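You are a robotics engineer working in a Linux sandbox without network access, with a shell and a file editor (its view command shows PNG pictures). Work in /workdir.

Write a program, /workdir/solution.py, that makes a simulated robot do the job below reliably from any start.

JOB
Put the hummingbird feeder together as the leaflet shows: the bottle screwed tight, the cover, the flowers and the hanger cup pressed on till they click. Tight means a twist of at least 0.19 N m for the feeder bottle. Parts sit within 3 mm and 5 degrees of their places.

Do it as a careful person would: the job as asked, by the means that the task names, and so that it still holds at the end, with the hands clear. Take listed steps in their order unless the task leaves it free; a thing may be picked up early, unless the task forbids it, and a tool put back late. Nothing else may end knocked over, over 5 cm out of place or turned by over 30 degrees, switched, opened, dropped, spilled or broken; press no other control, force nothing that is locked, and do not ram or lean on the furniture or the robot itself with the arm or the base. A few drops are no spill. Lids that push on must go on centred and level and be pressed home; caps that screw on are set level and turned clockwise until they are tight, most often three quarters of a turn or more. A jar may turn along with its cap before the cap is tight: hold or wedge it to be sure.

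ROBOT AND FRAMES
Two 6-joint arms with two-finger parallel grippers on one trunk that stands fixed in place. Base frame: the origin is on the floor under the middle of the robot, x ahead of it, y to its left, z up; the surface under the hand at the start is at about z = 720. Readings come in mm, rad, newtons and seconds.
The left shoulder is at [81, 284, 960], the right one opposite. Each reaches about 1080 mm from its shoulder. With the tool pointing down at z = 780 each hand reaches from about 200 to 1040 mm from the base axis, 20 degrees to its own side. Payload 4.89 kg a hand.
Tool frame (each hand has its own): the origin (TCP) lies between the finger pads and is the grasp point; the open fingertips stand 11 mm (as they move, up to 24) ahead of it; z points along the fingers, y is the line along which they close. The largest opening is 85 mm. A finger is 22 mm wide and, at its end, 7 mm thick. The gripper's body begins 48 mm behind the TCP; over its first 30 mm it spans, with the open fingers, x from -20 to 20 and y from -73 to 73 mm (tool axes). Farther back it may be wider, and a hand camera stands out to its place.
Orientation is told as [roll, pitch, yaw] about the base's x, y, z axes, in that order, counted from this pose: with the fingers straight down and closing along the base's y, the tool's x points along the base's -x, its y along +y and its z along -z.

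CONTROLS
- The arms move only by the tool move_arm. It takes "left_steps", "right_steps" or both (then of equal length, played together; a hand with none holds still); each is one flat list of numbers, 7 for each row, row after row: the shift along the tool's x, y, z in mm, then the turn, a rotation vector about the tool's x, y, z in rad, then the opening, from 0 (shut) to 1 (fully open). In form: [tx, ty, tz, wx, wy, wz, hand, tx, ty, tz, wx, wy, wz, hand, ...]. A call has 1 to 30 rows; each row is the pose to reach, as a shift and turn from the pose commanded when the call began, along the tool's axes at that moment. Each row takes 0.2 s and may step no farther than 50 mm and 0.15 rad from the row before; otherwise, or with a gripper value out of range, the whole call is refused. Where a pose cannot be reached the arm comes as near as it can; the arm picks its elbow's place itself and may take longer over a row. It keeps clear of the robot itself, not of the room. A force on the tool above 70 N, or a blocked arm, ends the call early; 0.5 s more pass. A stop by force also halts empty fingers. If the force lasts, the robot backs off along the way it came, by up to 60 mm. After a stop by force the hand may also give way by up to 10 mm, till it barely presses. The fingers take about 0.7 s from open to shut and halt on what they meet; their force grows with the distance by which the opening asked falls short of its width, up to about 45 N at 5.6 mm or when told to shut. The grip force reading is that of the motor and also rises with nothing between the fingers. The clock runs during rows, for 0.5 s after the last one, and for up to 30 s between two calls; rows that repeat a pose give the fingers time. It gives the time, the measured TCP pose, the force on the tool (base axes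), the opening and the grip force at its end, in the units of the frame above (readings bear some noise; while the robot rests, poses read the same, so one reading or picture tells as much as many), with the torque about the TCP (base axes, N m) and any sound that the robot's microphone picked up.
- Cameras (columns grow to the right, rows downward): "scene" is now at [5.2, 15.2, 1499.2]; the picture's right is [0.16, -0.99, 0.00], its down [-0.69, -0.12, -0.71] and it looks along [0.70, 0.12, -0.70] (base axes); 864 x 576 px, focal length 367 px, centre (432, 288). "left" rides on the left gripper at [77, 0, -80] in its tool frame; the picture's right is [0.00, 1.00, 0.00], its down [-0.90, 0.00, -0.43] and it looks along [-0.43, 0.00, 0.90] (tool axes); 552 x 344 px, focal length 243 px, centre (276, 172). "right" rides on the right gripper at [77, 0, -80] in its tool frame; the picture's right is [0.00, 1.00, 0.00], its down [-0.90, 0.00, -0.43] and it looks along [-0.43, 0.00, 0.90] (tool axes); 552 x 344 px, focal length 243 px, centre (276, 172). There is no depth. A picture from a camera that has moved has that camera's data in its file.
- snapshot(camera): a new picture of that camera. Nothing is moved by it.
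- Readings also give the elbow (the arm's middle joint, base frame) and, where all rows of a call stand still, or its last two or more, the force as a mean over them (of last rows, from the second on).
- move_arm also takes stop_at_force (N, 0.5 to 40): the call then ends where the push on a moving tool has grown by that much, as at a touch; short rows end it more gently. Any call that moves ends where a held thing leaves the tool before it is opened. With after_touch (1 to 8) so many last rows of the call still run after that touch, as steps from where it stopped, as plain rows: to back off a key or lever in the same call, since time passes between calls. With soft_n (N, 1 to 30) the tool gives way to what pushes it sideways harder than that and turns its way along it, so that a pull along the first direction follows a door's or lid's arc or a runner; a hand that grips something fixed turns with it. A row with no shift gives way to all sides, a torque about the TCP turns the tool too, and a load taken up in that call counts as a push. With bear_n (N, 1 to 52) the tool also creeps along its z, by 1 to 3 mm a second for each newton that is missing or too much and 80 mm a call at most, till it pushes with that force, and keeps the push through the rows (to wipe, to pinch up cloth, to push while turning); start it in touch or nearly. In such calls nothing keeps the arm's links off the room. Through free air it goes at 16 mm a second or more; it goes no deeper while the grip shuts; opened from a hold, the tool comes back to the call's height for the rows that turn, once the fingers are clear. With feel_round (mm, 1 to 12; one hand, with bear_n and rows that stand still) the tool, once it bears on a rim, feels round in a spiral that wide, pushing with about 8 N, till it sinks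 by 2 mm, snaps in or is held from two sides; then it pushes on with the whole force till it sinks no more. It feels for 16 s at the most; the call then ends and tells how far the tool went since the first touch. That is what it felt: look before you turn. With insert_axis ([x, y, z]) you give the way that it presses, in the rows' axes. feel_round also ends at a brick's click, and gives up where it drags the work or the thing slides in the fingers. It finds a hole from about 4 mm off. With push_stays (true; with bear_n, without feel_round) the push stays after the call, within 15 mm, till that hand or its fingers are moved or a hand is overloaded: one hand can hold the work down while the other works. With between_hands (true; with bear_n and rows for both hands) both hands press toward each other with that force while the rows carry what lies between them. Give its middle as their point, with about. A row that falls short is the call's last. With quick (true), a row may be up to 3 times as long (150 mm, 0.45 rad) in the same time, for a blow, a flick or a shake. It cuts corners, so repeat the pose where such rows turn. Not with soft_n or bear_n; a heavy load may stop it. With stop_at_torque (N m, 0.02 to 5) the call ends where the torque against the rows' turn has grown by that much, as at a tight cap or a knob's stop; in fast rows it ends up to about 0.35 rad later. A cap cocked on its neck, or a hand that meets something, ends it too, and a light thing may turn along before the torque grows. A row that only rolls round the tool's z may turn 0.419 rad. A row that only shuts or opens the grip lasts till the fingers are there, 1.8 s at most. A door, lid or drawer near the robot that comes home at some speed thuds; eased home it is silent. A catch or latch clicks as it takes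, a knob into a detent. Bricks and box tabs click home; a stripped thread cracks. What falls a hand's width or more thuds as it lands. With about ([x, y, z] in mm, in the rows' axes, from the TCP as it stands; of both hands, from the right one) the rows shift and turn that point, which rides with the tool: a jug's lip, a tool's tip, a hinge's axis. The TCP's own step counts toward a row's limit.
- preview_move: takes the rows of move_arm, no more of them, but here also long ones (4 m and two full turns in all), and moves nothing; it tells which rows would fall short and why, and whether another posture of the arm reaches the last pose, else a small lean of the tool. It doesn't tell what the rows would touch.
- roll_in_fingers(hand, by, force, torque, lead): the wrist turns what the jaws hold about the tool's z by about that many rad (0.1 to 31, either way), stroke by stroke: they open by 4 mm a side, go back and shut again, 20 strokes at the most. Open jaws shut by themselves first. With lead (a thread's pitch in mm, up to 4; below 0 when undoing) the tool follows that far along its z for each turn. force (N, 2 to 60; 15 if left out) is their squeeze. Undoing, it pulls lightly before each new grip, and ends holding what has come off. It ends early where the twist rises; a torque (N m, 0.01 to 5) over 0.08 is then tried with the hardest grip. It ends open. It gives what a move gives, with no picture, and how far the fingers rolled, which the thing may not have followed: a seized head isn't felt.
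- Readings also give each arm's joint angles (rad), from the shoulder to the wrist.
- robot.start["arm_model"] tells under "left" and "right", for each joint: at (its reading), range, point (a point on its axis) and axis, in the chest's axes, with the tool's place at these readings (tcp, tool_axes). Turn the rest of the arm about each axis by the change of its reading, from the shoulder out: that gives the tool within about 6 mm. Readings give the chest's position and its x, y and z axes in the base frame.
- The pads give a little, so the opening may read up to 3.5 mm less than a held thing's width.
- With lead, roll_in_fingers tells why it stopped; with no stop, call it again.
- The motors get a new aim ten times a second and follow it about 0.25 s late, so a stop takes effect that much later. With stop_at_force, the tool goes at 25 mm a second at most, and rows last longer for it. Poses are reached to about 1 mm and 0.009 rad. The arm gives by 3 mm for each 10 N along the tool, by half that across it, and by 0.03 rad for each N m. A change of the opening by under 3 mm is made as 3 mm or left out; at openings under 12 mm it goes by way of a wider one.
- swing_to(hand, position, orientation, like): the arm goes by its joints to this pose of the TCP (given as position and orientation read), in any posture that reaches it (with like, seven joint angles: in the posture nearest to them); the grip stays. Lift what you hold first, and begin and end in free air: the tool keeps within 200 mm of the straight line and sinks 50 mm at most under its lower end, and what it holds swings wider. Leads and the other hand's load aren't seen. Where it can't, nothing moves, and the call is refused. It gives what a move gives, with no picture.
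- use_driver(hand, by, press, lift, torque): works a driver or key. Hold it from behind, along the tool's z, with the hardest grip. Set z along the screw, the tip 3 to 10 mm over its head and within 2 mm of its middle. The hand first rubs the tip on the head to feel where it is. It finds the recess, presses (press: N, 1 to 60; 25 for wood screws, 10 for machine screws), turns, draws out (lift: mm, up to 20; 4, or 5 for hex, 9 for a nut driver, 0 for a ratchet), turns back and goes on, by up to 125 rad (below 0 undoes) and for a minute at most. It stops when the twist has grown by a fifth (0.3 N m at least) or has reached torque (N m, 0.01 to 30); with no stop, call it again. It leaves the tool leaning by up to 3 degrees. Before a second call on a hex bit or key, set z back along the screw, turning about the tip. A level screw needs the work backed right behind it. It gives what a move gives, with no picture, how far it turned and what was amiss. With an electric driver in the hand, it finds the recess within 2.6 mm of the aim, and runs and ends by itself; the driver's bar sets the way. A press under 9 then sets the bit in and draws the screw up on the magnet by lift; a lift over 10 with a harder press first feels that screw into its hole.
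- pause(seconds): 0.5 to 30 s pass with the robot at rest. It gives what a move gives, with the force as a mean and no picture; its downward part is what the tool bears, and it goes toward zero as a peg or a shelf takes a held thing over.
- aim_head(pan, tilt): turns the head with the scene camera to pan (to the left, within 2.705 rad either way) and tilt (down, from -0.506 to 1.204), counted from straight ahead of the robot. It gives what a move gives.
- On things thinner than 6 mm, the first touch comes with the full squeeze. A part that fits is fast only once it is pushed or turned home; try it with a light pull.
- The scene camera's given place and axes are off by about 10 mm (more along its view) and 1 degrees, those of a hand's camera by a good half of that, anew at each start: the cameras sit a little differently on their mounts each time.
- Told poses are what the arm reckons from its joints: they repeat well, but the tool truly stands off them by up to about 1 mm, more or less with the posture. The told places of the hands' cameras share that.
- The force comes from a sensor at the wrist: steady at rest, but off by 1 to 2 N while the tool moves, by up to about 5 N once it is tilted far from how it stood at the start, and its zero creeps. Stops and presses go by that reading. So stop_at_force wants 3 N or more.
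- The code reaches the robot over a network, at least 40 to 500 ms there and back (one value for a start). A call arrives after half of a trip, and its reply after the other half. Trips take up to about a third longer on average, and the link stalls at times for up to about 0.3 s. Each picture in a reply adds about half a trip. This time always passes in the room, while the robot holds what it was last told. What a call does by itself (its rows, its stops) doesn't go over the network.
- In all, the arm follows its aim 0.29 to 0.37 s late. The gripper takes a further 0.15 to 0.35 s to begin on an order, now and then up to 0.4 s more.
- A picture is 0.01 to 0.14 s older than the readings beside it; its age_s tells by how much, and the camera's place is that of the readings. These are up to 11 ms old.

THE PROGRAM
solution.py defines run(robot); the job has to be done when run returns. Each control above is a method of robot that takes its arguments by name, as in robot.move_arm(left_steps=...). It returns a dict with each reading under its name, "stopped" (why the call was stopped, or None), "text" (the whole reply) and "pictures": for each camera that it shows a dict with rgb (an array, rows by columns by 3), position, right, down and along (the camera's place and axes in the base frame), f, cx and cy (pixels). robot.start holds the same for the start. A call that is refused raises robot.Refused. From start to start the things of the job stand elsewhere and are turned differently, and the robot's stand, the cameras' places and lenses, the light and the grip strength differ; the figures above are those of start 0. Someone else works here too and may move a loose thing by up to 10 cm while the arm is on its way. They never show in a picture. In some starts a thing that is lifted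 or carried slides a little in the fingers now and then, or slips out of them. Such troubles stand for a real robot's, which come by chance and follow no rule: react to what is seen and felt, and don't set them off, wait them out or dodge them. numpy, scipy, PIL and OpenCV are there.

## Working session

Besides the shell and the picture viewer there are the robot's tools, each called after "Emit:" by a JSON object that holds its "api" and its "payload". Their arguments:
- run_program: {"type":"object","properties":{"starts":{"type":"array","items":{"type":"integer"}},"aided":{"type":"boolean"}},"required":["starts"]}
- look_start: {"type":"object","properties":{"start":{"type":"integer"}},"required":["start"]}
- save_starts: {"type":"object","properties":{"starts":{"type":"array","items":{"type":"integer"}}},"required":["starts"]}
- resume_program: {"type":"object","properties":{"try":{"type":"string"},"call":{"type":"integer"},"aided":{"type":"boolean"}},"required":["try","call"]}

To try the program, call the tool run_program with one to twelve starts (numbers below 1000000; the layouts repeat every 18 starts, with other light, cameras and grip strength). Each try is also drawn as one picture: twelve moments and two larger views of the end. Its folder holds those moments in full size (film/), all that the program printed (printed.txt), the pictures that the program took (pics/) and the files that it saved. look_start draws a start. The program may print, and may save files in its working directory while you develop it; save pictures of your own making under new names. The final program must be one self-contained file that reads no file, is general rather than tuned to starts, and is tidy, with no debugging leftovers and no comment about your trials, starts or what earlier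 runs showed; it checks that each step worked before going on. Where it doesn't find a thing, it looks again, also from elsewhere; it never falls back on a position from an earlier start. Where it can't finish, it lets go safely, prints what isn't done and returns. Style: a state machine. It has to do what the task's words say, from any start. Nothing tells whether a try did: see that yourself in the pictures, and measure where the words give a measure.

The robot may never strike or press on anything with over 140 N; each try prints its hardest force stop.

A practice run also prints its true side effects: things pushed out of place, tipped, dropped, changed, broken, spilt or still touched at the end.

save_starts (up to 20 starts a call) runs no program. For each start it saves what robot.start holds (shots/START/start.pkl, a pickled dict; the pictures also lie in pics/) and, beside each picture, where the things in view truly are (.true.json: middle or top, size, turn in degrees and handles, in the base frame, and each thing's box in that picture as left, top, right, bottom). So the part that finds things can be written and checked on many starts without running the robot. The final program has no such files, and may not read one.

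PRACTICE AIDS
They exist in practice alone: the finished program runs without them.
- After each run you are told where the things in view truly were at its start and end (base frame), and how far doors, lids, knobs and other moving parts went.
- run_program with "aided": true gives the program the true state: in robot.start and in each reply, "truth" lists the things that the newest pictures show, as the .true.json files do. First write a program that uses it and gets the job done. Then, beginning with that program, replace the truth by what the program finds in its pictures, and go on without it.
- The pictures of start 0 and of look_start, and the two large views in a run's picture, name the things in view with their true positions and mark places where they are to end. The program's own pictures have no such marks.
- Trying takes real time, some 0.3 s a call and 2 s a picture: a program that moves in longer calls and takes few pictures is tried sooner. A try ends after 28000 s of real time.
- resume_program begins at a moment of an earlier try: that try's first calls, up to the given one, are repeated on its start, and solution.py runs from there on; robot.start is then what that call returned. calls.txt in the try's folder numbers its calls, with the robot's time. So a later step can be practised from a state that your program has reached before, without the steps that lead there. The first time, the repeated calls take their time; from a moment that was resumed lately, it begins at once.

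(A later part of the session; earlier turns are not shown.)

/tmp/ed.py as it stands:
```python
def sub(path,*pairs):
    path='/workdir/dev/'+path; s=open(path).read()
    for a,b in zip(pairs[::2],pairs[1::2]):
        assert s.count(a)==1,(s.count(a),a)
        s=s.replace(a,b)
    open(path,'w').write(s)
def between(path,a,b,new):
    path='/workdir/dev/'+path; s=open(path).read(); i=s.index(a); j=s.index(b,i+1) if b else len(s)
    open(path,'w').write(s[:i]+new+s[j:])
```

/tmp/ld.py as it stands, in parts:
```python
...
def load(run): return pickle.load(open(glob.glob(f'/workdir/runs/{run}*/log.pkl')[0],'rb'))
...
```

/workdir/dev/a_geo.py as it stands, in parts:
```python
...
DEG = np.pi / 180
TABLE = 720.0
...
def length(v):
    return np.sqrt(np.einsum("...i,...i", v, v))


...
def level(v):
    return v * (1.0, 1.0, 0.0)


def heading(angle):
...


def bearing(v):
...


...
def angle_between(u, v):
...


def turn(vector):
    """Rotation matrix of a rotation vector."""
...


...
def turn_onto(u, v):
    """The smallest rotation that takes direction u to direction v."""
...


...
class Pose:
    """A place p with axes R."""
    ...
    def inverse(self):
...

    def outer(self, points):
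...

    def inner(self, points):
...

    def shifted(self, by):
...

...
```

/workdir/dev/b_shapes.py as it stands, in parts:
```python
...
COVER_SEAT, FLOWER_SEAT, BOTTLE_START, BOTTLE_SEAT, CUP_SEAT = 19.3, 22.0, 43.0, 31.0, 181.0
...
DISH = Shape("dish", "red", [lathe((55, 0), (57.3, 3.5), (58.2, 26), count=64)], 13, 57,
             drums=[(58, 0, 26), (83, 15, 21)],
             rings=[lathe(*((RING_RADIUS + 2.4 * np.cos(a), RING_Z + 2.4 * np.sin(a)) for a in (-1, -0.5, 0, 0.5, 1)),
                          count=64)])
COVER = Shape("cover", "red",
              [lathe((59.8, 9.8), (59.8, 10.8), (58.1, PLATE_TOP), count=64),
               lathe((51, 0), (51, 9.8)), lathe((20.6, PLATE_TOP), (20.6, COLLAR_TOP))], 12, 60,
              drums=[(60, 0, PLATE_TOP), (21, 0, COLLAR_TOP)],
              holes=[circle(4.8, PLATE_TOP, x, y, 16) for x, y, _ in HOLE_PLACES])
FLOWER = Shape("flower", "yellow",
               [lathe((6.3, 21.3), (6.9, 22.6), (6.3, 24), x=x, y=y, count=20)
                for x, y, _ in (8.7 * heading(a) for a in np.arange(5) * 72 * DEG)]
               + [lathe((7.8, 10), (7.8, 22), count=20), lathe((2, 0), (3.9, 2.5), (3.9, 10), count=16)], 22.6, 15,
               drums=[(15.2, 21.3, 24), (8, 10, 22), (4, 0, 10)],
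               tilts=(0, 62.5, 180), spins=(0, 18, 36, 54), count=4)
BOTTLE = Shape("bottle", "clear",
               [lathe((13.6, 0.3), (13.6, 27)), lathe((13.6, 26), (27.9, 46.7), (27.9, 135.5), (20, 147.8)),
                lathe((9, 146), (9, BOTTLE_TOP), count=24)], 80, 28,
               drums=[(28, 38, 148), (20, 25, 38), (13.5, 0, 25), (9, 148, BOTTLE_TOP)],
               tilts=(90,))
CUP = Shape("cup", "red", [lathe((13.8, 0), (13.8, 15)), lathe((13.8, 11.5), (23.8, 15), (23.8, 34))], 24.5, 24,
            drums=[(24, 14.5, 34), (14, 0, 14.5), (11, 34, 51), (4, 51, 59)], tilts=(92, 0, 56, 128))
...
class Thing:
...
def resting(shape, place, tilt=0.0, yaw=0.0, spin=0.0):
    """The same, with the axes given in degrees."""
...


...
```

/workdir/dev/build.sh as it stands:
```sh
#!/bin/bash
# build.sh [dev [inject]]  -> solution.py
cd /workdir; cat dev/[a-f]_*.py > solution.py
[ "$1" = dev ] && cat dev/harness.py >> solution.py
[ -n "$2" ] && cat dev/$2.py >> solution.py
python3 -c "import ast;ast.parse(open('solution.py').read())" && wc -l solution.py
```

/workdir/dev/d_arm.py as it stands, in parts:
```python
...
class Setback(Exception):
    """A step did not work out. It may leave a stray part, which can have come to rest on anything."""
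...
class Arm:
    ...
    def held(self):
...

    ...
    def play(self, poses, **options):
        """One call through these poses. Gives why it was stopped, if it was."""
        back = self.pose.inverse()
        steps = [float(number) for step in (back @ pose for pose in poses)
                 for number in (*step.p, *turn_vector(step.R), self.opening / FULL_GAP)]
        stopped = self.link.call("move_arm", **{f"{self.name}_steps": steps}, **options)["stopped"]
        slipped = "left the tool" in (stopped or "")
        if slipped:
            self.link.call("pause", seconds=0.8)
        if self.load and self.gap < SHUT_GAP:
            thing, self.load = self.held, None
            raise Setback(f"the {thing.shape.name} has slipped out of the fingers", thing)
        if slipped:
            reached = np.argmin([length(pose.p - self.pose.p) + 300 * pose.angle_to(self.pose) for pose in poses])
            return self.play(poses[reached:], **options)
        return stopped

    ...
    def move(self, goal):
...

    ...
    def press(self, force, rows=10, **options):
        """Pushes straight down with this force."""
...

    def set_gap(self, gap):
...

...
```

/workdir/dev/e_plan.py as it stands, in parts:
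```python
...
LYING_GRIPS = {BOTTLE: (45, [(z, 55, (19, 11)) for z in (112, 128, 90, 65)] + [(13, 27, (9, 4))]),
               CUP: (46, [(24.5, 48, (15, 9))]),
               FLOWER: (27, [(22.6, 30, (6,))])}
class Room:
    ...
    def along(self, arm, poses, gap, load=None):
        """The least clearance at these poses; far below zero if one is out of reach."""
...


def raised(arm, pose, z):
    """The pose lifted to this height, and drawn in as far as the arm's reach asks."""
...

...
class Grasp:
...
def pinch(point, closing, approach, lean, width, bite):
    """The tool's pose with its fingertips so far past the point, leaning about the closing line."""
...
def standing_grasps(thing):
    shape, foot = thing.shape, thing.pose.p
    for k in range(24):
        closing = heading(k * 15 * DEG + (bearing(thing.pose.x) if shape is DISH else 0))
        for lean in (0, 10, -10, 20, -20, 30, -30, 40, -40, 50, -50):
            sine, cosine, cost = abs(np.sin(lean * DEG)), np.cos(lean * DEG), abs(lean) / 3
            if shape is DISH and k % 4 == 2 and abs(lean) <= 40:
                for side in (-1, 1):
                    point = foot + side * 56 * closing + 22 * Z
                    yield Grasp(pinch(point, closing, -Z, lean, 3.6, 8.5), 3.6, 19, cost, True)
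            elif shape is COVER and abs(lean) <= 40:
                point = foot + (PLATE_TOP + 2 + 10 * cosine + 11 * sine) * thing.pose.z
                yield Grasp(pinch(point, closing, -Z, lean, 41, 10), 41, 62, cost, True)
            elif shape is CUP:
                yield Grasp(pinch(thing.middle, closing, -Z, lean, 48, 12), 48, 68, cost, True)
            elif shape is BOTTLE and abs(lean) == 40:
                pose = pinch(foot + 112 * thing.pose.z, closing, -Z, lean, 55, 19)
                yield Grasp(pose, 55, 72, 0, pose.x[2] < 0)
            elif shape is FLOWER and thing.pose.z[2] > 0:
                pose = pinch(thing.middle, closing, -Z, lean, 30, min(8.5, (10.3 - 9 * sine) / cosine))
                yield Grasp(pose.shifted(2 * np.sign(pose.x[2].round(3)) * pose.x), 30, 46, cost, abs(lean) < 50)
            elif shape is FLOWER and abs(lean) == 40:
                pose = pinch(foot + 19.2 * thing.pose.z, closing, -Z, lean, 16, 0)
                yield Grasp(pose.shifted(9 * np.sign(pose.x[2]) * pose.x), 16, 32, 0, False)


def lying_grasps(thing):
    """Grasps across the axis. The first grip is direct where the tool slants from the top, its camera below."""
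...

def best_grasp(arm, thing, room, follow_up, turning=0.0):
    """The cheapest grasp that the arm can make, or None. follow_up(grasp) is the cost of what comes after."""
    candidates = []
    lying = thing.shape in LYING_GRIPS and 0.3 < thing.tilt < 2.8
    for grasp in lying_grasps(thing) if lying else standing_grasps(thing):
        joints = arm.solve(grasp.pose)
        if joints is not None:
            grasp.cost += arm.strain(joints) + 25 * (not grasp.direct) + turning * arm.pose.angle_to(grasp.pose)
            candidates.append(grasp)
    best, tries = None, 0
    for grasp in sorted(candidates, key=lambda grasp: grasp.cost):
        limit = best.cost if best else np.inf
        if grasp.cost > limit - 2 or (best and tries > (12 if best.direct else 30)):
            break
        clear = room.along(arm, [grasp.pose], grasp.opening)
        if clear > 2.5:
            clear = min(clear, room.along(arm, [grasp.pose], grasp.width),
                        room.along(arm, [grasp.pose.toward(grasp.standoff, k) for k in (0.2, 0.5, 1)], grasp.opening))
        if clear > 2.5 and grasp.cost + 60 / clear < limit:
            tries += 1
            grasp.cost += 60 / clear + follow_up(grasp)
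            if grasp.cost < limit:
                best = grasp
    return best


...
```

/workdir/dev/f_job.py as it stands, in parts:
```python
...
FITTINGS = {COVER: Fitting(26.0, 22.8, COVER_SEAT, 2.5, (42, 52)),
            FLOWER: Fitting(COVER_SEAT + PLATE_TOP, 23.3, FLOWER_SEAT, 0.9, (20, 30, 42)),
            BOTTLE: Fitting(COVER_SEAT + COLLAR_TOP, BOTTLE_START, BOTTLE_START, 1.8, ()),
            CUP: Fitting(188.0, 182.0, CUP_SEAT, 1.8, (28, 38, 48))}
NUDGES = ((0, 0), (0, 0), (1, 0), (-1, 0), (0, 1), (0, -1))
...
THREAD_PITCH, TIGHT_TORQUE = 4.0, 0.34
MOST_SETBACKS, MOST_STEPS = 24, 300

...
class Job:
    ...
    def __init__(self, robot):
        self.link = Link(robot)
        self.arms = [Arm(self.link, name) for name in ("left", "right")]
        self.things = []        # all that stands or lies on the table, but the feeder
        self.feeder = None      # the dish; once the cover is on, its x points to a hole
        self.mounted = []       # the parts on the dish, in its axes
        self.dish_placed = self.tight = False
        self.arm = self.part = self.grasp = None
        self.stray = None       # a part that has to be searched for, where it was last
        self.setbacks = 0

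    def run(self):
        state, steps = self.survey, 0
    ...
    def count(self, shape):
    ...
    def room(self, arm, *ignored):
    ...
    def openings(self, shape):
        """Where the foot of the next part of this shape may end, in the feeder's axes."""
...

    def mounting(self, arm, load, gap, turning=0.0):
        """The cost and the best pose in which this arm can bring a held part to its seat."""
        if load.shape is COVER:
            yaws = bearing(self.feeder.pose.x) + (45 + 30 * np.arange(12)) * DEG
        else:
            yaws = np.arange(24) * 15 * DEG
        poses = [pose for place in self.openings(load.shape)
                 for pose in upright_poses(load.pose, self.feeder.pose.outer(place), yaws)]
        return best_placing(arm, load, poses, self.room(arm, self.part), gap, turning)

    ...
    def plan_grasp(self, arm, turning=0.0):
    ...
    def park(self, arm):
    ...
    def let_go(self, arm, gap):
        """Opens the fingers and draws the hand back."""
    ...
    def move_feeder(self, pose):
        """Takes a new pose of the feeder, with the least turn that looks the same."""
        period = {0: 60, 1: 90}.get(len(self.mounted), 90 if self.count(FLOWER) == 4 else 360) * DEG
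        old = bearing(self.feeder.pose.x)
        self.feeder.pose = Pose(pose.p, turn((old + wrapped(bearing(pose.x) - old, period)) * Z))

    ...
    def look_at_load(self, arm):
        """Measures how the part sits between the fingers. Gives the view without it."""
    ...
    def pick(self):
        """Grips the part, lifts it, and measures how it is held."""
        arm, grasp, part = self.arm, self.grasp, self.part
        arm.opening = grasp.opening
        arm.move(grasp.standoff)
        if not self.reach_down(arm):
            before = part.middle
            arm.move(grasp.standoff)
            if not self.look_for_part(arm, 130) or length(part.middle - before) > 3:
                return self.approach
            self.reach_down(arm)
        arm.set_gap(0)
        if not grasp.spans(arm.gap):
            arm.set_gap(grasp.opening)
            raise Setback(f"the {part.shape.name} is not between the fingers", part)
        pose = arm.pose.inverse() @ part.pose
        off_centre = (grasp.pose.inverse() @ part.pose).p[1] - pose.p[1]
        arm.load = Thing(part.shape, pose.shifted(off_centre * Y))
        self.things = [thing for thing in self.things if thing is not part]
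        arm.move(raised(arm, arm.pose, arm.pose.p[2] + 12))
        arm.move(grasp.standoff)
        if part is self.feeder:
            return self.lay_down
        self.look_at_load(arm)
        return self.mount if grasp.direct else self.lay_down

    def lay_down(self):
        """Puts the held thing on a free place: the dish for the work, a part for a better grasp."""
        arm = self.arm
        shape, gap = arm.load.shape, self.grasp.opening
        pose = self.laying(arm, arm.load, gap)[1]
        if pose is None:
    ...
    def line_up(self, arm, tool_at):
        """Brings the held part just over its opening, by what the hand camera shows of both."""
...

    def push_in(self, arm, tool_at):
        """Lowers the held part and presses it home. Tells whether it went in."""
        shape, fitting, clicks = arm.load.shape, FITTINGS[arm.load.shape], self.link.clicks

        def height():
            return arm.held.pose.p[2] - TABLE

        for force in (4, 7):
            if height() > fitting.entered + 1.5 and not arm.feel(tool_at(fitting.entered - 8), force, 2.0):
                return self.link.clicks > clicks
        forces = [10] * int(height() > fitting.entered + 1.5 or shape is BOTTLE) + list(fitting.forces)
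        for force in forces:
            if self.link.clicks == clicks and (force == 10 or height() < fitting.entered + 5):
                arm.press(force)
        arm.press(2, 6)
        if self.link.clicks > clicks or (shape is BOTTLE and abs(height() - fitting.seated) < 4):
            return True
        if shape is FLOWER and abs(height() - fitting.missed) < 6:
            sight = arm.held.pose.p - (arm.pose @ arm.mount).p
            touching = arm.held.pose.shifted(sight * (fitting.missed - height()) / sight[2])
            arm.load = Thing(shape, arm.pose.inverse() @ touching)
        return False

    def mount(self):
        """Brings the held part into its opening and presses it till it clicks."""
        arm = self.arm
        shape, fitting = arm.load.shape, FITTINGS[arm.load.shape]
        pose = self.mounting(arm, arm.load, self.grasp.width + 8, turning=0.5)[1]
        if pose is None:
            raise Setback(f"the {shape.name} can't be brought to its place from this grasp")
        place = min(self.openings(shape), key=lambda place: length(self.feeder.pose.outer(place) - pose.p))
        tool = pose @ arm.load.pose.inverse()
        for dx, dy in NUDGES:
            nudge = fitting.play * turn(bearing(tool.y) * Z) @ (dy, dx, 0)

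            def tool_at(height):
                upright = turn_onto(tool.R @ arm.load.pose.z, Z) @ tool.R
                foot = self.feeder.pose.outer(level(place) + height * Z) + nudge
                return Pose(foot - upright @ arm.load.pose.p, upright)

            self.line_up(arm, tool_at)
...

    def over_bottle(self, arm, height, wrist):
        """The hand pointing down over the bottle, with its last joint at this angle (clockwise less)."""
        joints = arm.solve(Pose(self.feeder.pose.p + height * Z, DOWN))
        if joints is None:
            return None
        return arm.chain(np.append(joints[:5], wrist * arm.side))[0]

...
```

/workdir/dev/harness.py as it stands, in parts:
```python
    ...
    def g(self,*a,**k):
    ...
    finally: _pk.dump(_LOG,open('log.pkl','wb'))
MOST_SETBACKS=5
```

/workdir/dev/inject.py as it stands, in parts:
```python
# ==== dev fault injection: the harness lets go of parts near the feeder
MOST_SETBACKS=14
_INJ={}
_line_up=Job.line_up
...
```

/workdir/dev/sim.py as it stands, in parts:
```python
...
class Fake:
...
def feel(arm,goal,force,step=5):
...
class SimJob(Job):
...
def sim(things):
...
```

```bash
cd /workdir; cat > /tmp/e1.py <<'E'
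exec(open('/tmp/ed.py').read())
sub('e_plan.py','''            elif shape is FLOWER and abs(lean) == 40:
                pose = pinch(foot + 19.2 * thing.pose.z, closing, -Z, lean, 16, 0)
                yield Grasp(pose.shifted(9 * np.sign(pose.x[2]) * pose.x), 16, 32, 0, False)
''','''''','''def best_grasp(arm,''','''def shank_grasps(thing):
    """Grasps of a head-down flower by its body or its stem, with the corners of the pads."""
    axis = thing.pose.z
    for roll, slant, side in product(np.arange(24) * 15 * DEG, np.array([40, 55, 70, 85]) * DEG, (1, -1)):
        radial = thing.pose.R @ heading(roll)
        approach, closing = np.cos(slant) * axis + np.sin(slant) * radial, side * np.cross(axis, radial)
        for place, width, bite in ((14.5, 16, 4), (4.5, 8, 3)) if approach[2] < -0.5 else ():
            point = thing.pose.p + place * axis - (10.5 - bite) * np.cross(approach, side * closing)
            cost = angle_between(approach, -Z) / DEG / 4 + 16 - width
            yield Grasp(pinch(point, closing, approach, 0, width, bite), width, width + 13, cost, False)


def grasps_of(thing):
    lying = thing.shape in LYING_GRIPS and 0.3 < thing.tilt < 2.8
    yield from lying_grasps(thing) if lying else standing_grasps(thing)
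    if thing.shape is FLOWER and thing.tilt > 1.5:
        yield from shank_grasps(thing)


def best_grasp(arm,''','''    lying = thing.shape in LYING_GRIPS and 0.3 < thing.tilt < 2.8
    for grasp in lying_grasps(thing) if lying else standing_grasps(thing):
''','''    for grasp in grasps_of(thing):
''')
sub('f_job.py','''        period = {0: 60, 1: 90}.get(len(self.mounted), 90 if self.count(FLOWER) == 4 else 360) * DEG
''','''        by_flowers = 0 < self.count(FLOWER) < 4 and length(pose.p - self.feeder.pose.p) > 12
        period = (360 if by_flowers else 90 if self.mounted else 60) * DEG
''')
E
python3 /tmp/e1.py; sed -n 60,113p dev/sim.py
```

```text
        global overlaps
        o=overlaps; overlaps=lambda *a:[(1,None)]
        try: return Job.inspect(s)
        finally: overlaps=o
    def lay_down(s):
        n=s.arm.load.shape; s.lays.append(n.name[:2]); r=Job.lay_down(s)
        if n is FLOWER:
            t=s.things[-1]; t.pose=resting(FLOWER,t.middle,62.5 if t.tilt>.3 else 0,bearing(t.pose.z)/DEG)
        return r
for _n in ('survey','choose','approach','pick','lay_down','mount','screw','inspect','recover','finish'):
    def _w(n,f):
        def g(s): s.state=n; s.log.append(n); return f(s)
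        g.__name__=n; return g
    setattr(SimJob,_n,_w(_n,getattr(SimJob,_n)))
def layout(n):
    T=json.load(open(glob.glob(f'/workdir/shots/{n}/pics/*scene*.true.json')[0]))
    if isinstance(T,dict): T=T.get('things',T)
    out=[]
    for t in T:
        sh=NAMES.get(t['name'])
        if sh is None or sh is LEAFLET: continue
        tilt=t['tilt']; yaw=t['yaw']+({BOTTLE:-90,CUP:-90,FLOWER:90}.get(sh,0) if tilt%180 else 0)
        th=Thing(sh,resting(sh,np.array(t['centre']),tilt,yaw)); th.pose=th.pose.shifted(level(t['centre']-ctr(th))); out.append(th)
    if not any(t.shape is CUP for t in out): out.append(Thing(CUP,resting(CUP,np.array([640,600,0.]),92,30)))
    out.append(Thing(LEAFLET,resting(LEAFLET,np.array([1110,480,0.]),30,0)))
    return sorted(out,key=lambda t:t.shape is not DISH)
def rand_layout(seed):
    g=np.random.default_rng(seed); U=g.uniform; out=[Thing(LEAFLET,resting(LEAFLET,np.array([U(1030,1190),U(330,600),0.]),30,U(-10,10)))]
    rx,ry=U(665,825),U(-215,-15)
    out.append(Thing(RACK,resting(RACK,np.array([rx,ry,0]),0,-90))); out.append(Thing(BLOCK,resting(BLOCK,np.array([rx+135,ry+45,0]),0,0)))
    for sh,xs,ys in [(DISH,(600,950),(0,330)),(COVER,(560,980),(230,600)),(BOTTLE,(680,1060),(-340,420)),(CUP,(540,920),(150,620))]+[(FLOWER,(520,1040),(-340,400))]*4:
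        while True:
            tilt={BOTTLE:90,CUP:g.choice([92]*7+[0,56,128]),FLOWER:g.choice([0]*7+[62.5,62.5,180])}.get(sh,0)
            p=np.array([U(*xs),U(*ys),0])
            if g.random()<.15: p+=U(30,100)*heading(U(0,7))
            t=Thing(sh,resting(sh,p,tilt,U(0,360))); pts=load_balls(t)[:,:3]
            if all(o.distance(pts).min()>(20 if o.shape is LEAFLET else 4) and t.distance(o.middle[None])>0 for o in out) and p[0]>500: break
        out.append(t)
    return sorted(out,key=lambda t:t.shape is not DISH)
def sim(things):
    f=Fake(); j=SimJob(f); f.job=j; j.layout=things; j.log=[]; j.seen=[]; j.lays=[]; j.done=False
    buf=io.StringIO(); t=time.process_time()
    with contextlib.redirect_stdout(buf): j.run()
    bad=[l for l in buf.getvalue().split('\n') if ':' in l and 'clicked' not in l and 'not done' not in l]
    j.text=f"{'ok ' if j.done and not bad else 'BAD'} cpu{time.process_time()-t:.0f} rows{f.rows} at{j.feeder.pose.p[:2].round().astype(int)} lays:{','.join(j.lays)} low:{[x for x in j.seen if x[1]<.3]} {bad[:1] or ''}"
    if bad and j.part: j.text+=f' part {j.part.shape.name} {j.part.middle.round()} tilt{j.part.tilt/DEG:.0f} dir{bearing(j.part.pose.z)/DEG:.0f}'
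    j.text=j.text.replace('np.float64','')
    return j
def one(n): return f'{n} '+sim(layout(n) if n<18 else rand_layout(n)).text
if __name__=='__main__':
    if len(sys.argv)>2: exec(sys.argv[2])
    import multiprocessing as mp
    with mp.Pool(2) as P:
        for r in P.imap(one,eval(sys.argv[1])): print(r,flush=True)
```

```bash
cd /workdir; cat > /tmp/e1.py <<'E'
exec(open('/tmp/ed.py').read())
between('f_job.py','    def push_in(','    def over_bottle(','''    def push_in(self, arm, tool_at):
        """Lowers the held part and presses it home. Tells whether it went in."""
        shape, fitting, clicks = arm.load.shape, FITTINGS[arm.load.shape], self.link.clicks

        def height():
            return arm.held.pose.p[2] - TABLE

        for force in (4, 7):
            if height() > fitting.entered + 1.5 and not arm.feel(tool_at(fitting.entered - 8), force, 2.0):
                return self.link.clicks > clicks
        forces = [10] * int(height() > fitting.entered + 1.5 or shape is BOTTLE) + list(fitting.forces)
        for force in forces:
            if self.link.clicks == clicks and (force == 10 or height() < fitting.entered + 5):
                arm.press(force)
        arm.press(2, 6)
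        if self.link.clicks > clicks or (shape is BOTTLE and abs(height() - fitting.seated) < 4):
            return True
        if shape is FLOWER and abs(height() - fitting.missed) < 6:
            sight = arm.held.pose.p - (arm.pose @ arm.mount).p
            touching = arm.held.pose.shifted(sight * (fitting.missed - height()) / sight[2])
            arm.load = Thing(shape, arm.pose.inverse() @ touching)
        return False

    def mount(self):
        """Brings the held part into its opening and presses it till it clicks."""
        arm = self.arm
        shape, fitting = arm.load.shape, FITTINGS[arm.load.shape]
        pose = self.mounting(arm, arm.load, self.grasp.width + 8, turning=0.5)[1]
        if pose is None:
            raise Setback(f"the {shape.name} can't be brought to its place from this grasp")
        place, tool = self.nearest_opening(shape, pose.p), pose @ arm.load.pose.inverse()
        for dx, dy in NUDGES:
            nudge = fitting.play * turn(bearing(tool.y) * Z) @ (dy, dx, 0)

            def tool_at(height):
                upright = turn_onto(tool.R @ arm.load.pose.z, Z) @ tool.R
                foot = self.feeder.pose.outer(level(place) + height * Z) + nudge
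                return Pose(foot - upright @ arm.load.pose.p, upright)

            self.line_up(arm, tool_at)
            if self.push_in(arm, tool_at):
                return self.release
            arm.move(tool_at(fitting.missed + 12))
        raise Setback(f"the {shape.name} did not go in")

    def press_home(self):
        """Presses on a part that was found in its opening: if it had caught, it would lift the feeder."""
        arm, clicks = self.arm, self.link.clicks
        fitting = FITTINGS[arm.load.shape]
        for force in fitting.forces:
            if self.link.clicks == clicks:
                arm.press(force)
        arm.press(2, 6)
        if self.link.clicks > clicks or abs(arm.held.pose.p[2] - TABLE - fitting.seated) < 2:
            return self.release
        return self.lift

    def release(self):
        """Notes the held part as fitted, and lets go of it."""
        arm = self.arm
        shape, R = arm.load.shape, turn(bearing(arm.held.pose.x) * Z)
        place = self.nearest_opening(shape, arm.held.pose.p)
        if shape is COVER:
            self.feeder.pose = Pose(self.feeder.pose.p, R)
        self.mounted.append(Thing(shape, Pose(place, self.feeder.pose.R.T @ R)))
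        self.setbacks = 0
        print(f"the {shape.name} is {'in the collar' if shape is BOTTLE else 'pressed home'}")
        self.let_go(arm, self.grasp.width + (10 if shape is FLOWER else 18))
        return self.choose

''')
sub('f_job.py','''    def mounting(self, arm, load, gap, turning=0.0):''','''    def nearest_opening(self, shape, point):
        return min(self.openings(shape), key=lambda place: length(self.feeder.pose.outer(place) - point))

    def is_in_opening(self, part):
        return (part.shape in (FLOWER, BOTTLE, CUP) and part.tilt < 10 * DEG
                and length(self.feeder.pose.outer(self.nearest_opening(part.shape, part.pose.p)) - part.pose.p) < 5)

    def mounting(self, arm, load, gap, turning=0.0):''','''        """Grips the part, lifts it, and measures how it is held."""''','''        """Grips the part."""''',
'''        self.things = [thing for thing in self.things if thing is not part]
        arm.move(raised(arm, arm.pose, arm.pose.p[2] + 12))
        arm.move(grasp.standoff)
        if part is self.feeder:
            return self.lay_down
        self.look_at_load(arm)
        return self.mount if grasp.direct else self.lay_down
''','''        self.things = [thing for thing in self.things if thing is not part]
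        return self.press_home if self.is_in_opening(part) else self.lift

    def lift(self):
        """Lifts the part, and measures how it is held."""
        arm = self.arm
        arm.move(raised(arm, arm.pose, arm.pose.p[2] + 12))
        arm.move(self.grasp.standoff)
        if self.part is self.feeder:
            return self.lay_down
        self.look_at_load(arm)
        return self.mount if self.grasp.direct else self.lay_down
''','MOST_SETBACKS, MOST_STEPS = 24, 300','MOST_SETBACKS, MOST_STEPS = 7, 400','''        self.setbacks = 0

    def run''','''        self.setbacks = 0       # since the last part went on

    def run''')
sub('harness.py',"'pick','lay_down'","'pick','lift','press_home','lay_down'","MOST_SETBACKS=5","")
sub('inject.py',"MOST_SETBACKS=14\n","")
sub('sim.py',"'pick','lay_down'","'pick','lift','release','lay_down'","'clicked' not in l and ","")
E
python3 /tmp/e1.py; cat > /tmp/t42.py <<'E'
__name__='x'; exec(open('/workdir/dev/sim.py').read())
L=load('024_start41'); e=L[306]
strays=[Thing(FLOWER,Pose(p,R),1,True) for n,p,R in e['notes'] if n=='flower']
fp=[Pose(p,R) for n,p,R in e['notes'] if n=='dish'][0]
for yaw in range(0,360,45):
  for place in ([593,-60,720],[680,160,720]):
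    f=Fake(); j=SimJob(f); f.job=j; j.log=[]; j.state='x'
    for arm in j.arms: j.park(arm); arm.calibrated=True; arm.set_gap(85)
    T=Pose(place,turn(yaw*DEG*Z))@Pose(fp.p).inverse()
    j.feeder=Thing(DISH,T@fp); j.mounted=[Thing(COVER,Pose(COVER_SEAT*Z))]+[Thing(FLOWER,Pose(FLOWER_SEAT*Z+fp.inner(np.array([x,y,720.])))) for x,y in ((553,-70),(582,-20))]
    j.things=[Thing(FLOWER,T@s.pose,1,True) for s in strays]
    out=[]
    for j.part in j.things:
        t=time.time(); gs=[j.plan_grasp(a) for a in j.arms]
        out.append((round(j.part.tilt/DEG),[g and (g.width,round(g.cost)) for g in gs],round(time.time()-t,1)))
    print(yaw,place,out)
E
python3 /tmp/t42.py
```

```text
0 [593, -60, 720] [(146, [None, None], 0.3), (112, [(8, 60), (8, 60)], 0.7)]
0 [680, 160, 720] [(146, [None, None], 0.3), (112, [(8, 60), (8, 60)], 0.9)]
45 [593, -60, 720] [(146, [None, None], 0.4), (112, [(8, 59), (8, 60)], 0.9)]
45 [680, 160, 720] [(146, [None, None], 0.3), (112, [(8, 59), (8, 60)], 0.9)]
90 [593, -60, 720] [(146, [None, None], 0.4), (112, [(8, 58), (8, 59)], 0.8)]
90 [680, 160, 720] [(146, [None, None], 0.3), (112, [(8, 59), (8, 60)], 0.8)]
135 [593, -60, 720] [(146, [None, None], 0.4), (112, [(8, 58), (8, 59)], 0.6)]
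135 [680, 160, 720] [(146, [None, None], 0.3), (112, [(8, 58), (8, 59)], 0.6)]
180 [593, -60, 720] [(146, [None, None], 0.4), (112, [(8, 59), (8, 58)], 0.7)]
180 [680, 160, 720] [(146, [None, None], 0.3), (112, [(8, 58), (8, 63)], 0.5)]
225 [593, -60, 720] [(146, [None, None], 0.4), (112, [(8, 59), (8, 58)], 0.8)]
225 [680, 160, 720] [(146, [None, None], 0.3), (112, [(8, 59), (8, 63)], 0.6)]
270 [593, -60, 720] [(146, [None, None], 0.3), (112, [(8, 60), (8, 59)], 0.8)]
270 [680, 160, 720] [(146, [None, None], 0.3), (112, [(8, 60), (8, 61)], 0.7)]
315 [593, -60, 720] [(146, [None, None], 0.3), (112, [(8, 60), (8, 60)], 0.7)]
315 [680, 160, 720] [(146, [None, None], 0.3), (112, [(8, 60), (8, 60)], 0.8)]
```

```bash
cd /workdir; cat >> /tmp/t42.py <<'E'
j.part=j.things[0]; arm=j.arms[0]; room=j.room(arm,j.part)
print(j.feeder.pose.inner(j.part.pose.p).round(1),length(level(j.feeder.pose.inner(j.part.pose.p))),j.feeder.pose.inner(j.part.middle).round(1),length(level(j.feeder.pose.inner(j.part.middle))))
r=sorted(((round(min(room.along(arm,[g.pose],g.opening),room.along(arm,[g.pose],g.width)),1),g.width,round(angle_between(g.pose.z,j.part.pose.z)/DEG),round(angle_between(g.pose.z,-Z)/DEG)) for g in grasps_of(j.part)),reverse=True)
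print([tuple(map(float,x)) for x in r[:14]])
E
sed -i 's/range(0,360,45)/(90,)/' /tmp/t42.py; python3 /tmp/t42.py
```

```text
90 [593, -60, 720] [(146, [None, None], 0.4), (112, [(8, 58), (8, 59)], 0.8)]
90 [680, 160, 720] [(146, [None, None], 0.3), (112, [(8, 59), (8, 60)], 0.8)]
[56.4 18.5 38.9] 59.38654271850482 [68.7 21.8 20.2] 72.1149619053527
[(2.2, 8.0, 70.0, 36.0), (2.2, 8.0, 70.0, 36.0), (1.8, 8.0, 85.0, 51.0), (1.8, 8.0, 85.0, 51.0), (1.5, 8.0, 70.0, 36.0), (1.5, 8.0, 70.0, 36.0), (1.1, 8.0, 55.0, 21.0), (1.1, 8.0, 55.0, 21.0), (0.9, 2.7, 90.0, 56.0), (0.9, 2.7, 90.0, 56.0), (0.7, 8.0, 85.0, 51.0), (0.7, 8.0, 85.0, 51.0), (0.3, 8.0, 55.0, 22.0), (0.3, 8.0, 55.0, 22.0)]
```

```bash
cd /workdir; cat > /tmp/e1.py <<'E'
exec(open('/tmp/ed.py').read())
sub('e_plan.py','''    best, tries = None, 0
''','''    best, tries, least = None, 0, 1.0 if thing.propped else 2.5
''','''        if clear > 2.5:
''','''        if clear > least:
''','''        if clear > 2.5 and''','''        if clear > least and''')
E
python3 /tmp/e1.py; python3 /tmp/t42.py | head -2; timeout 560 python3 dev/sim.py "list(range(18))+list(range(100,130))" | grep -v " ok " | cut -c1-220; dev/build.sh dev inject
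```

```text
90 [593, -60, 720] [(146, [(8, 82), (8, 84)], 0.6), (112, [(8, 58), (8, 59)], 0.8)]
90 [680, 160, 720] [(146, [(8, 83), (8, 85)], 0.5), (112, [(8, 59), (8, 60)], 0.8)]
104 BAD cpu3 rows467 at[540  20] lays:di low:[] ['choose: no hand can take the flower'] part flower [1031.  -41.  734.] tilt63 dir-126
114 BAD cpu4 rows417 at[700 120] lays:di low:[] ['choose: no hand can take the flower'] part flower [1113. -303.  734.] tilt63 dir-127
2086 solution.py
```

```bash
cd /workdir; cat > /tmp/t43.py <<'E'
__name__='x'; exec(open('/workdir/dev/sim.py').read())
f=Fake(); j=SimJob(f); f.job=j; j.log=[]; j.state='x'
for arm in j.arms: j.park(arm); arm.calibrated=True; arm.set_gap(85)
j.feeder=Thing(DISH,Pose((660,60,720))); j.mounted=[Thing(COVER,Pose(COVER_SEAT*Z))]
for shape,tilt in ((FLOWER,0),(FLOWER,180),(FLOWER,62.5),(BOTTLE,90),(CUP,92),(COVER,0)):
  for y in (0,):
    row=[]
    for yaw in (range(0,360,45) if tilt%180 else [0]):
        lo,hi=850,1200
        while hi-lo>12:
            x=(lo+hi)/2; j.part=Thing(shape,resting(shape,np.array([x,y,0]),tilt,yaw)); j.things=[j.part]
            if shape is COVER: j.mounted=[]
            if any(j.plan_grasp(a) for a in j.arms): lo=x
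            else: hi=x
        row.append(round(lo))
    print(shape.name,tilt,y,row,flush=True)
E
time python3 /tmp/t43.py; python3 - <<'E'
import json,glob
for n in range(18):
    T=json.load(open(glob.glob(f'/workdir/shots/{n}/pics/*scene*.true.json')[0])); T=T.get('things',T) if isinstance(T,dict) else T
    far=[(t['name'].split()[-1],int(t['centre'][0]),int(t['centre'][1]),t['tilt']) for t in T if t['centre'][0]>960 and t['name']!='leaflet' and 'block' not in t['name']]
    if far: print(n,far)
E
```

```text
flower 0 0 [1036]
flower 180 0 [1047]
flower 62.5 0 [1014, 1047, 1047, 1025, 1014, 1025, 1047, 1047]
bottle 90 0 [1102, 1102, 1069, 1080, 1080, 1080, 1069, 1102]
cup 92 0 [1014, 1014, 981, 1036, 1025, 1036, 981, 1014]
cover 0 0 [1025]
4 [('flower', 1030, -131, 0)]
5 [('flower', 984, 120, 0)]
8 [('flower', 1022, 233, 0)]
11 [('flower', 962, 13, 0)]
12 [('bottle', 1054, -129, 90)]
13 [('flower', 968, -197, 0)]
14 [('flower', 981, 43, 0), ('bottle', 969, 400, 90)]
16 [('bottle', 1017, 65, 90)]
17 [('bottle', 991, 15, 90)]
real	0m16.438s
user	0m16.332s
sys	0m0.040s
```

Emit:
{"api": "run_program", "payload": {"starts": [42,45,47,51], "aided": true}}

```text
start 42: the program ran to its end; ended at 3173 s after 1217 calls; force stops 0; side effects: hf moat on the floor; picture: runs/025_start42/film.png
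truly, at the start (base frame, mm): feeder dish middle [615.0, 234.0, 733.0], turned 123.0 degrees; feeder cover middle [840.0, 360.0, 736.0], turned 81.0 degrees; feeder flower middle [890.0, 86.0, 732.0], turned -163.0 degrees; feeder flower middle [795.0, -217.0, 732.0], turned 119.0 degrees; feeder flower middle [882.0, 143.0, 732.0], turned 129.0 degrees; feeder flower middle [650.0, -118.0, 732.0], turned -126.0 degrees; feeder bottle middle [943.0, -50.0, 748.0], turned 53.0 degrees; hanger cup middle [797.0, 185.0, 744.0], turned 109.0 degrees; flower block middle [676.0, -154.0, 729.0], turned -107.0 degrees; bottle block middle [810.0, -70.0, 732.0], turned -90.0 degrees
truly, at the end (base frame, mm): feeder dish middle [629.0, 62.0, 733.0], turned 103.0 degrees; feeder cover middle [629.0, 62.0, 756.0], turned 74.0 degrees; feeder flower middle [649.0, 26.0, 754.0], turned -174.0 degrees; feeder flower middle [609.0, 98.0, 754.0], turned 120.0 degrees; feeder flower middle [665.0, 82.0, 754.0], turned 176.0 degrees; feeder flower middle [593.0, 42.0, 754.0], turned -46.0 degrees; feeder bottle middle [629.0, 62.0, 831.0], turned -51.0 degrees; hanger cup middle [424.0, 38.0, 28.0], turned -46.0 degrees
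mount: INJECTED drop of the cover
the cover is pressed home
mount: INJECTED drop of the flower
pick: the flower is not between the fingers
pick: the flower is not between the fingers
pick: the flower is not between the fingers
pick: the flower is not between the fingers
pick: the flower is not between the fingers
the flower is pressed home
mount: INJECTED drop of the flower
the flower is pressed home
the flower is pressed home
mount: INJECTED drop of the flower
mount: the flower did not go in
the flower is pressed home
mount: INJECTED drop of the bottle
the bottle is in the collar
the bottle took 3.0 turns and 0.35 N m; it stands +1.5 mm off its seat
mount: INJECTED drop of the cup
choose: no cup is to be seen
choose: no cup is to be seen
choose: no cup is to be seen
choose: no cup is to be seen
choose: no cup is to be seen
choose: no cup is to be seen
choose: no cup is to be seen
not done: the hanger cup is not on

start 45: the program ran to its end; ended at 1829 s after 752 calls; force stops 0; side effects: hf moat on the floor; picture: runs/025_start45/film.png
truly, at the start (base frame, mm): feeder dish middle [845.0, 159.0, 733.0], turned -80.0 degrees; feeder cover middle [851.0, 348.0, 736.0], turned -92.0 degrees; feeder flower middle [659.0, 111.0, 732.0], turned -91.0 degrees; feeder flower middle [630.0, 60.0, 732.0], turned 135.0 degrees; feeder flower middle [864.0, -193.0, 732.0], turned 96.0 degrees; feeder flower middle [599.0, -71.0, 732.0], turned 35.0 degrees; feeder bottle middle [801.0, -92.0, 748.0], turned 17.0 degrees; hanger cup middle [702.0, 512.0, 744.0], turned 172.0 degrees; flower block middle [725.0, -65.0, 729.0], turned -90.0 degrees; bottle block middle [860.0, -20.0, 732.0], turned -90.0 degrees
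truly, at the end (base frame, mm): feeder dish middle [540.0, 196.0, 733.0], turned -82.0 degrees; feeder cover middle [540.0, 196.0, 756.0], turned -80.0 degrees; feeder flower middle [574.0, 173.0, 754.0], turned -83.0 degrees; feeder flower middle [507.0, 220.0, 754.0], turned 134.0 degrees; feeder flower middle [518.0, 165.0, 754.0], turned 156.0 degrees; feeder flower middle [564.0, 230.0, 754.0], turned 166.0 degrees; feeder bottle middle [540.0, 196.0, 831.0], turned -153.0 degrees
mount: INJECTED drop of the cover
the cover is pressed home
mount: INJECTED drop of the flower
the flower is pressed home
the flower is pressed home
mount: INJECTED drop of the flower
the flower is pressed home
mount: INJECTED drop of the flower
the flower is pressed home
the bottle is in the collar
the bottle took 3.0 turns and 0.34 N m; it stands +0.8 mm off its seat
mount: INJECTED drop of the cup
choose: no cup is to be seen
choose: no cup is to be seen
choose: no cup is to be seen
choose: no cup is to be seen
choose: no cup is to be seen
choose: no cup is to be seen
choose: no cup is to be seen
not done: the hanger cup is not on

start 47: the program ran to its end; ended at 1851 s after 754 calls; force stops 1, the hardest at 80 N; side effects: none; picture: runs/025_start47/film.png
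truly, at the start (base frame, mm): feeder dish middle [911.0, 177.0, 733.0], turned -174.0 degrees; feeder cover middle [890.0, 401.0, 736.0], turned 111.0 degrees; feeder flower middle [852.0, -263.0, 732.0], turned -176.0 degrees; feeder flower middle [725.0, 142.0, 732.0], turned -166.0 degrees; feeder flower middle [962.0, 13.0, 732.0], turned 45.0 degrees; feeder flower middle [699.0, -116.0, 732.0], turned 107.0 degrees; feeder bottle middle [693.0, 19.0, 748.0], turned -100.0 degrees; hanger cup middle [759.0, 265.0, 744.0], turned -177.0 degrees; flower block middle [825.0, -115.0, 729.0], turned -90.0 degrees
truly, at the end (base frame, mm): feeder dish middle [587.0, 184.0, 733.0], turned -174.0 degrees; feeder cover middle [587.0, 184.0, 756.0], turned 96.0 degrees; feeder flower middle [555.0, 210.0, 754.0], turned -141.0 degrees; feeder flower middle [562.0, 152.0, 754.0], turned 113.0 degrees; feeder flower middle [619.0, 158.0, 754.0], turned 59.0 degrees; feeder flower middle [613.0, 216.0, 754.0], turned 120.0 degrees; feeder bottle middle [587.0, 184.0, 831.0], turned 75.0 degrees; hanger cup middle [587.0, 184.0, 931.0], turned -151.0 degrees
mount: INJECTED drop of the cover
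the cover is pressed home
mount: INJECTED drop of the flower
mount: INJECTED drop of the flower
lay_down: the flower has slipped out of the fingers
the flower is pressed home
mount: INJECTED drop of the flower
the flower is pressed home
the flower is pressed home
mount: the left arm fell short (stopped in row 2 (left hand): the force on the tool passed its limit at 80 N (the readings are from after the stop); the commanded pose is now the measured one)
the flower is pressed home
mount: INJECTED drop of the bottle
the bottle is in the collar
the bottle took 3.0 turns and 0.35 N m; it stands +0.3 mm off its seat
mount: INJECTED drop of the cup
the cup is pressed home
the feeder is put together

start 51: the program ran to its end; ended at 1297 s after 578 calls; force stops 0; side effects: none; picture: runs/025_start51/film.png
truly, at the start (base frame, mm): feeder dish middle [881.0, 47.0, 733.0], turned 101.0 degrees; feeder cover middle [889.0, 296.0, 736.0], turned 143.0 degrees; feeder flower middle [876.0, -302.0, 732.0], turned -132.0 degrees; feeder flower middle [560.0, -274.0, 732.0], turned -75.0 degrees; feeder flower middle [667.0, 0.0, 732.0], turned 170.0 degrees; feeder flower middle [760.0, -262.0, 732.0], turned -90.0 degrees; feeder bottle middle [871.0, -188.0, 748.0], turned 101.0 degrees; hanger cup middle [541.0, 284.0, 744.0], turned 95.0 degrees; flower block middle [725.0, -165.0, 729.0], turned -90.0 degrees
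truly, at the end (base frame, mm): feeder dish middle [662.0, 137.0, 733.0], turned 99.0 degrees; feeder cover middle [662.0, 137.0, 756.0], turned 71.0 degrees; feeder flower middle [680.0, 100.0, 754.0], turned -102.0 degrees; feeder flower middle [625.0, 119.0, 754.0], turned -68.0 degrees; feeder flower middle [644.0, 174.0, 754.0], turned -58.0 degrees; feeder flower middle [699.0, 155.0, 754.0], turned -59.0 degrees; feeder bottle middle [662.0, 137.0, 831.0], turned -141.0 degrees; hanger cup middle [662.0, 137.0, 931.0], turned 165.0 degrees
mount: INJECTED drop of the cover
the cover is pressed home
mount: INJECTED drop of the flower
the flower is pressed home
mount: INJECTED drop of the flower
the flower is pressed home
the flower is pressed home
mount: INJECTED drop of the flower
the flower is pressed home
mount: INJECTED drop of the bottle
the bottle is in the collar
the bottle took 3.0 turns and 0.37 N m; it stands -0.3 mm off its seat
the cup is pressed home
the feeder is put together
```

```bash
cd /workdir; grep -B32 "passed its limit" runs/025_start47/trace.txt | head -36 | sed 's/move_arm //' | cut -c1-175; echo; /tmp/tr 025_start42 | grep -v "^map\|^mount\|aim_head\|feeder \(True\|None\)" | sed -n '/INJECT flower/,/pressed home/p' | head -62 | cut -c1-150
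```

```text
438 t1086.4 left n3 {} p[824.3, -235.3, 835.0] F[3.3, -2.7, 0.5] Tz-0.05 gap46.0  
439 t1087.9 left n3 {} p[829.4, -241.5, 812.1] F[3.0, -2.5, 0.6] Tz-0.01 gap46.0  
440 t1091.4 left n13 {'stop_at_force': 7} p[843.5, -255.6, 756.6] F[3.4, -2.6, 1.2] Tz-0.03 gap46.0  
442 t1093.5 left n1 {} p[843.5, -255.6, 756.7] F[3.4, -2.8, 1.6] Tz-0.02 gap29.2  
   # STATE lift cpu123
443 t1095.0 left n3 {} p[843.5, -255.5, 768.8] F[3.1, -2.8, 0.7] Tz-0.01 gap29.2  
444 t1096.7 left n4 {} p[823.7, -236.1, 835.2] F[3.7, -2.8, 0.5] Tz-0.06 gap29.2  
   # pic 144 held flower [ 830. -243.  811.] tilt1.2 s0.81 ERR[-1.9  1.3  0.5] truetilt0 seen0.80 surp1.0 dfoot [ 0.4  0.1 -0.3] dang 1.0 foot [ 830.3 -242.7  798.5]
   # STATE mount cpu123
447 t1102.6 left n20 {} p[547.4, 214.3, 814.5] F[3.7, -2.7, 0.2] Tz0.12 gap29.2  
   # pic 146 held flower [554. 211. 790.] tilt1.6 s0.72 ERR[-2.6  0.2 -0.3] truetilt1 seen0.80 surp1.0 dfoot [ 1.1 -0.1 -0.9] dang 1.6 foot [554.1 211.3 777.7]
   # pic 146 feeder True dish [586. 182. 733.] tilt0.0 s0.00 ERR[-0.2 -0.2  0. ] truetilt0 yaw45.6 off x2.52 y0.04 z57.7
449 t1105.4 left n7 {} p[549.6, 213.9, 798.2] F[3.7, -2.7, 0.5] Tz0.11 gap29.2  
   # pic 147 held flower [563. 210. 771.] tilt10.7 s0.66 ERR[ 3.1 -0.5 -3.2] truetilt1 seen0.79 surp4.6 dfoot [-4.2 -0.1  7. ] dang 10.6 foot [564.6 207.9 759.1]
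   # pic 147 feeder True dish [586. 182. 733.] tilt0.0 s0.00 ERR[-0.3  0.3  0. ] truetilt0 yaw44.8 off x-8.55 y0.65 z39.1
451 t1107.8 left n4 {} p[546.6, 212.0, 797.4] F[3.1, -2.4, 0.2] Tz0.13 gap29.2  
452 t1110.1 left n12 {'stop_at_force': 4} p[546.0, 212.1, 788.7] F[3.4, -2.2, 0.8] Tz0.13 gap29.2 stopped in row 7 (left hand): the force on the tool changed by as much 
453 t1111.5 left n8 {'stop_at_force': 7} p[546.4, 212.0, 788.7] F[3.2, -2.4, 0.0] Tz0.11 gap29.2 stopped in row 3 (left hand): the force on the tool changed by as much 
454 t1114.4 left n10 {'bear_n': 10} p[546.2, 212.0, 788.7] F[2.5, -1.9, 9.8] Tz0.09 gap29.2  
455 t1117.3 left n10 {'bear_n': 20} p[547.3, 211.2, 788.1] F[4.0, -4.5, 18.8] Tz0.11 gap29.2  
456 t1120.2 left n10 {'bear_n': 30} p[547.0, 210.9, 782.1] F[3.2, -3.7, 30.3] Tz0.13 gap29.2  
457 t1123.1 left n10 {'bear_n': 42} p[547.0, 211.6, 778.2] F[1.2, -0.1, 42.1] Tz0.08 gap28.9  
458 t1125.2 left n6 {'bear_n': 2} p[546.5, 211.4, 778.6] F[2.9, -2.2, 0.7] Tz0.1 gap28.9  
459 t1126.7 left n3 {} p[546.8, 212.4, 804.4] F[3.4, -2.5, -0.6] Tz0.11 gap28.9  
461 t1129.4 left n7 {} p[547.0, 211.4, 817.0] F[3.0, -1.9, -0.5] Tz0.09 gap28.9  
   # pic 149 held flower [549. 216. 797.] tilt25.9 s0.59 ERR[-2.9  4.  -1.9] truetilt38 seen0.66 surp9.4 dfoot [ -1.9   1.1 -11.1] dang 26.1 foot [553.1 212.6 786.3]
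   # pic 149 feeder True dish [583. 190. 733.] tilt0.0 s0.00 ERR[ 0.1 -0.4  0. ] truetilt0 yaw50.6 off x-2.83 y2.12 z66.3
463 t1133.5 left n12 {} p[557.0, 205.2, 797.4] F[1.0, 1.0, 13.6] Tz0.06 gap28.9  
464 t1134.8 left n2 {} p[557.3, 205.2, 797.3] F[-0.2, 1.7, 28.2] Tz0.07 gap28.9  
   # pic 150 held flower [553. 215. 780.] tilt2.5 s0.51 ERR[-3.2  2.9  0.9] truetilt59 seen0.68 surp1.9 dfoot [ 0.7 -0.3 -0.1] dang 3.2 foot [552.3 215.1 767.9]
   # pic 150 feeder True dish [585. 189. 733.] tilt0.0 s0.00 ERR[-0.3 -0.1  0. ] truetilt0 yaw51.7 off x0.50 y-0.71 z47.9
466 t1137.1 left n3 {} p[556.1, 205.6, 796.2] F[-5.6, 5.9, 55.6] Tz0.08 gap28.9  
467 t1138.3 left n2 {} p[557.3, 205.7, 793.8] F[1.4, -1.2, -0.5] Tz0.08 gap28.3 stopped in row 2 (left hand): the force on the tool passed its limit a ['stops so far: 1, the h
   # PRINT mount: the left arm fell short (stopped in row 2 (left hand): the force on the tool passed its limit at 80 N (the readings are from after the stop); the commanded p

INJECT flower [ 9. 0. 13.]
146 t383.8 pause right n0 {'seconds': 1.0} p[450.7, -600.7, 1081.3] F[-0.2, 0.0, 0.6] Tz-0.03 gap85.3 
PRINT mount: INJECTED drop of the flower
STATE recover cpu64
STATE survey cpu64
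STATE search cpu78
pic 60 stray flower [718. 111. 749.] tilt147.3 s0.74 ERR[-0.7 0. 1.6] truetilt146 propped
true flower [((650.0, -118.0, 732.0), 0), ((719.0, 111.0, 747.0), 146), ((795.0, -217.0, 732.0), 0), ((890.0, 86.0, 732.0), 0)] 4 views
STATE choose cpu81
STATE approach cpu82
pic 61 det flower [722. 113. 732.] tilt0.0 s0.78 ERR[ 3.5 2. -15. ] truetilt146
STATE pick cpu83
191 t523.4 left n13 {'saf': 7} p[716.9, 108.2, 780.5] F[-0.1, 0.4, 0.5] Tz0.01 gap20.8 
PRINT pick: the flower is not between the fingers
STATE recover cpu83
STATE survey cpu83
STATE search cpu95
pic 77 stray flower [710. 108. 749.] tilt145.9 s0.78 ERR[-1.2 0.1 1.6] truetilt147 propped
true flower [((650.0, -118.0, 732.0), 0), ((711.0, 108.0, 747.0), 147), ((795.0, -217.0, 732.0), 0), ((890.0, 86.0, 732.0), 0)] 4 views
STATE choose cpu97
STATE approach cpu98
pic 78 det flower [714. 110. 732.] tilt0.0 s0.76 ERR[ 3. 2.5 -15. ] truetilt147
STATE pick cpu98
239 t664.3 left n13 {'saf': 7} p[709.4, 105.2, 780.7] F[-0.5, 0.7, 0.8] Tz0.04 gap21.3 
pic 80 det flower [714. 111. 732.] tilt0.0 s0.89 ERR[ 3.4 2.5 -15. ] truetilt147
244 t672.0 left n12 {'saf': 7} p[709.0, 105.7, 781.8] F[0.1, 1.0, 0.6] Tz0.08 gap21.3 
PRINT pick: the flower is not between the fingers
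STATE recover cpu98
STATE survey cpu98
STATE search cpu109
pic 96 stray flower [709. 107. 748.] tilt142.7 s0.76 ERR[-0.7 -0.7 1.2] truetilt144 propped
true flower [((650.0, -118.0, 732.0), 0), ((710.0, 108.0, 747.0), 144), ((795.0, -217.0, 732.0), 0), ((890.0, 86.0, 732.0), 0)] 4 views
STATE choose cpu111
STATE approach cpu112
pic 97 det flower [715. 110. 732.] tilt0.0 s0.73 ERR[ 4.6 1.8 -15. ] truetilt144
STATE pick cpu113
292 t812.2 left n13 {'saf': 7} p[707.8, 104.2, 780.5] F[0.0, 0.4, 0.8] Tz0.01 gap20.3 
PRINT pick: the flower is not between the fingers
STATE recover cpu113
STATE survey cpu113
STATE search cpu124
pic 113 stray flower [709. 105. 748.] tilt145.5 s0.76 ERR[-0.4 -0.2 1.3] truetilt146 propped
true flower [((650.0, -118.0, 732.0), 0), ((709.0, 105.0, 747.0), 146), ((795.0, -217.0, 732.0), 0), ((890.0, 86.0, 732.0), 0)] 4 views
STATE choose cpu126
STATE approach cpu127
pic 114 det flower [713. 107. 732.] tilt0.0 s0.78 ERR[ 3.8 1.8 -15. ] truetilt146
STATE pick cpu127
340 t950.9 left n13 {'saf': 7} p[707.1, 101.8, 780.1] F[-0.1, -0.3, 0.9] Tz-0.04 gap21.3 
PRINT pick: the flower is not between the fingers
STATE recover cpu127
STATE survey cpu127
STATE search cpu140
pic 130 stray flower [680. 112. 748.] tilt141.3 s0.78 ERR[-1. -0.8 1.5] truetilt145 propped
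true flower [((650.0, -118.0, 732.0), 0), ((681.0, 113.0, 747.0), 145), ((795.0, -217.0, 732.0), 0), ((890.0, 86.0, 732.0), 0)] 4 views
STATE choose cpu141
STATE approach cpu142
pic 131 det flower [684. 116. 732.] tilt0.0 s0.84 ERR[ 2.9 2.9 -15. ] truetilt145
STATE pick cpu143
388 t1091.5 left n12 {'saf': 7} p[678.2, 108.7, 780.7] F[0.2, 0.7, 0.9] Tz0.02 gap20.3 
pic 133 det flower [684. 116. 732.] tilt0.0 s0.91 ERR[ 3.4 3.2 -15. ] truetilt145
393 t1099.5 left n13 {'saf': 7} p[678.4, 108.8, 779.6] F[0.0, -0.1, 0.8] Tz-0.02 gap20.3 
PRINT pick: the flower is not between the fingers
```

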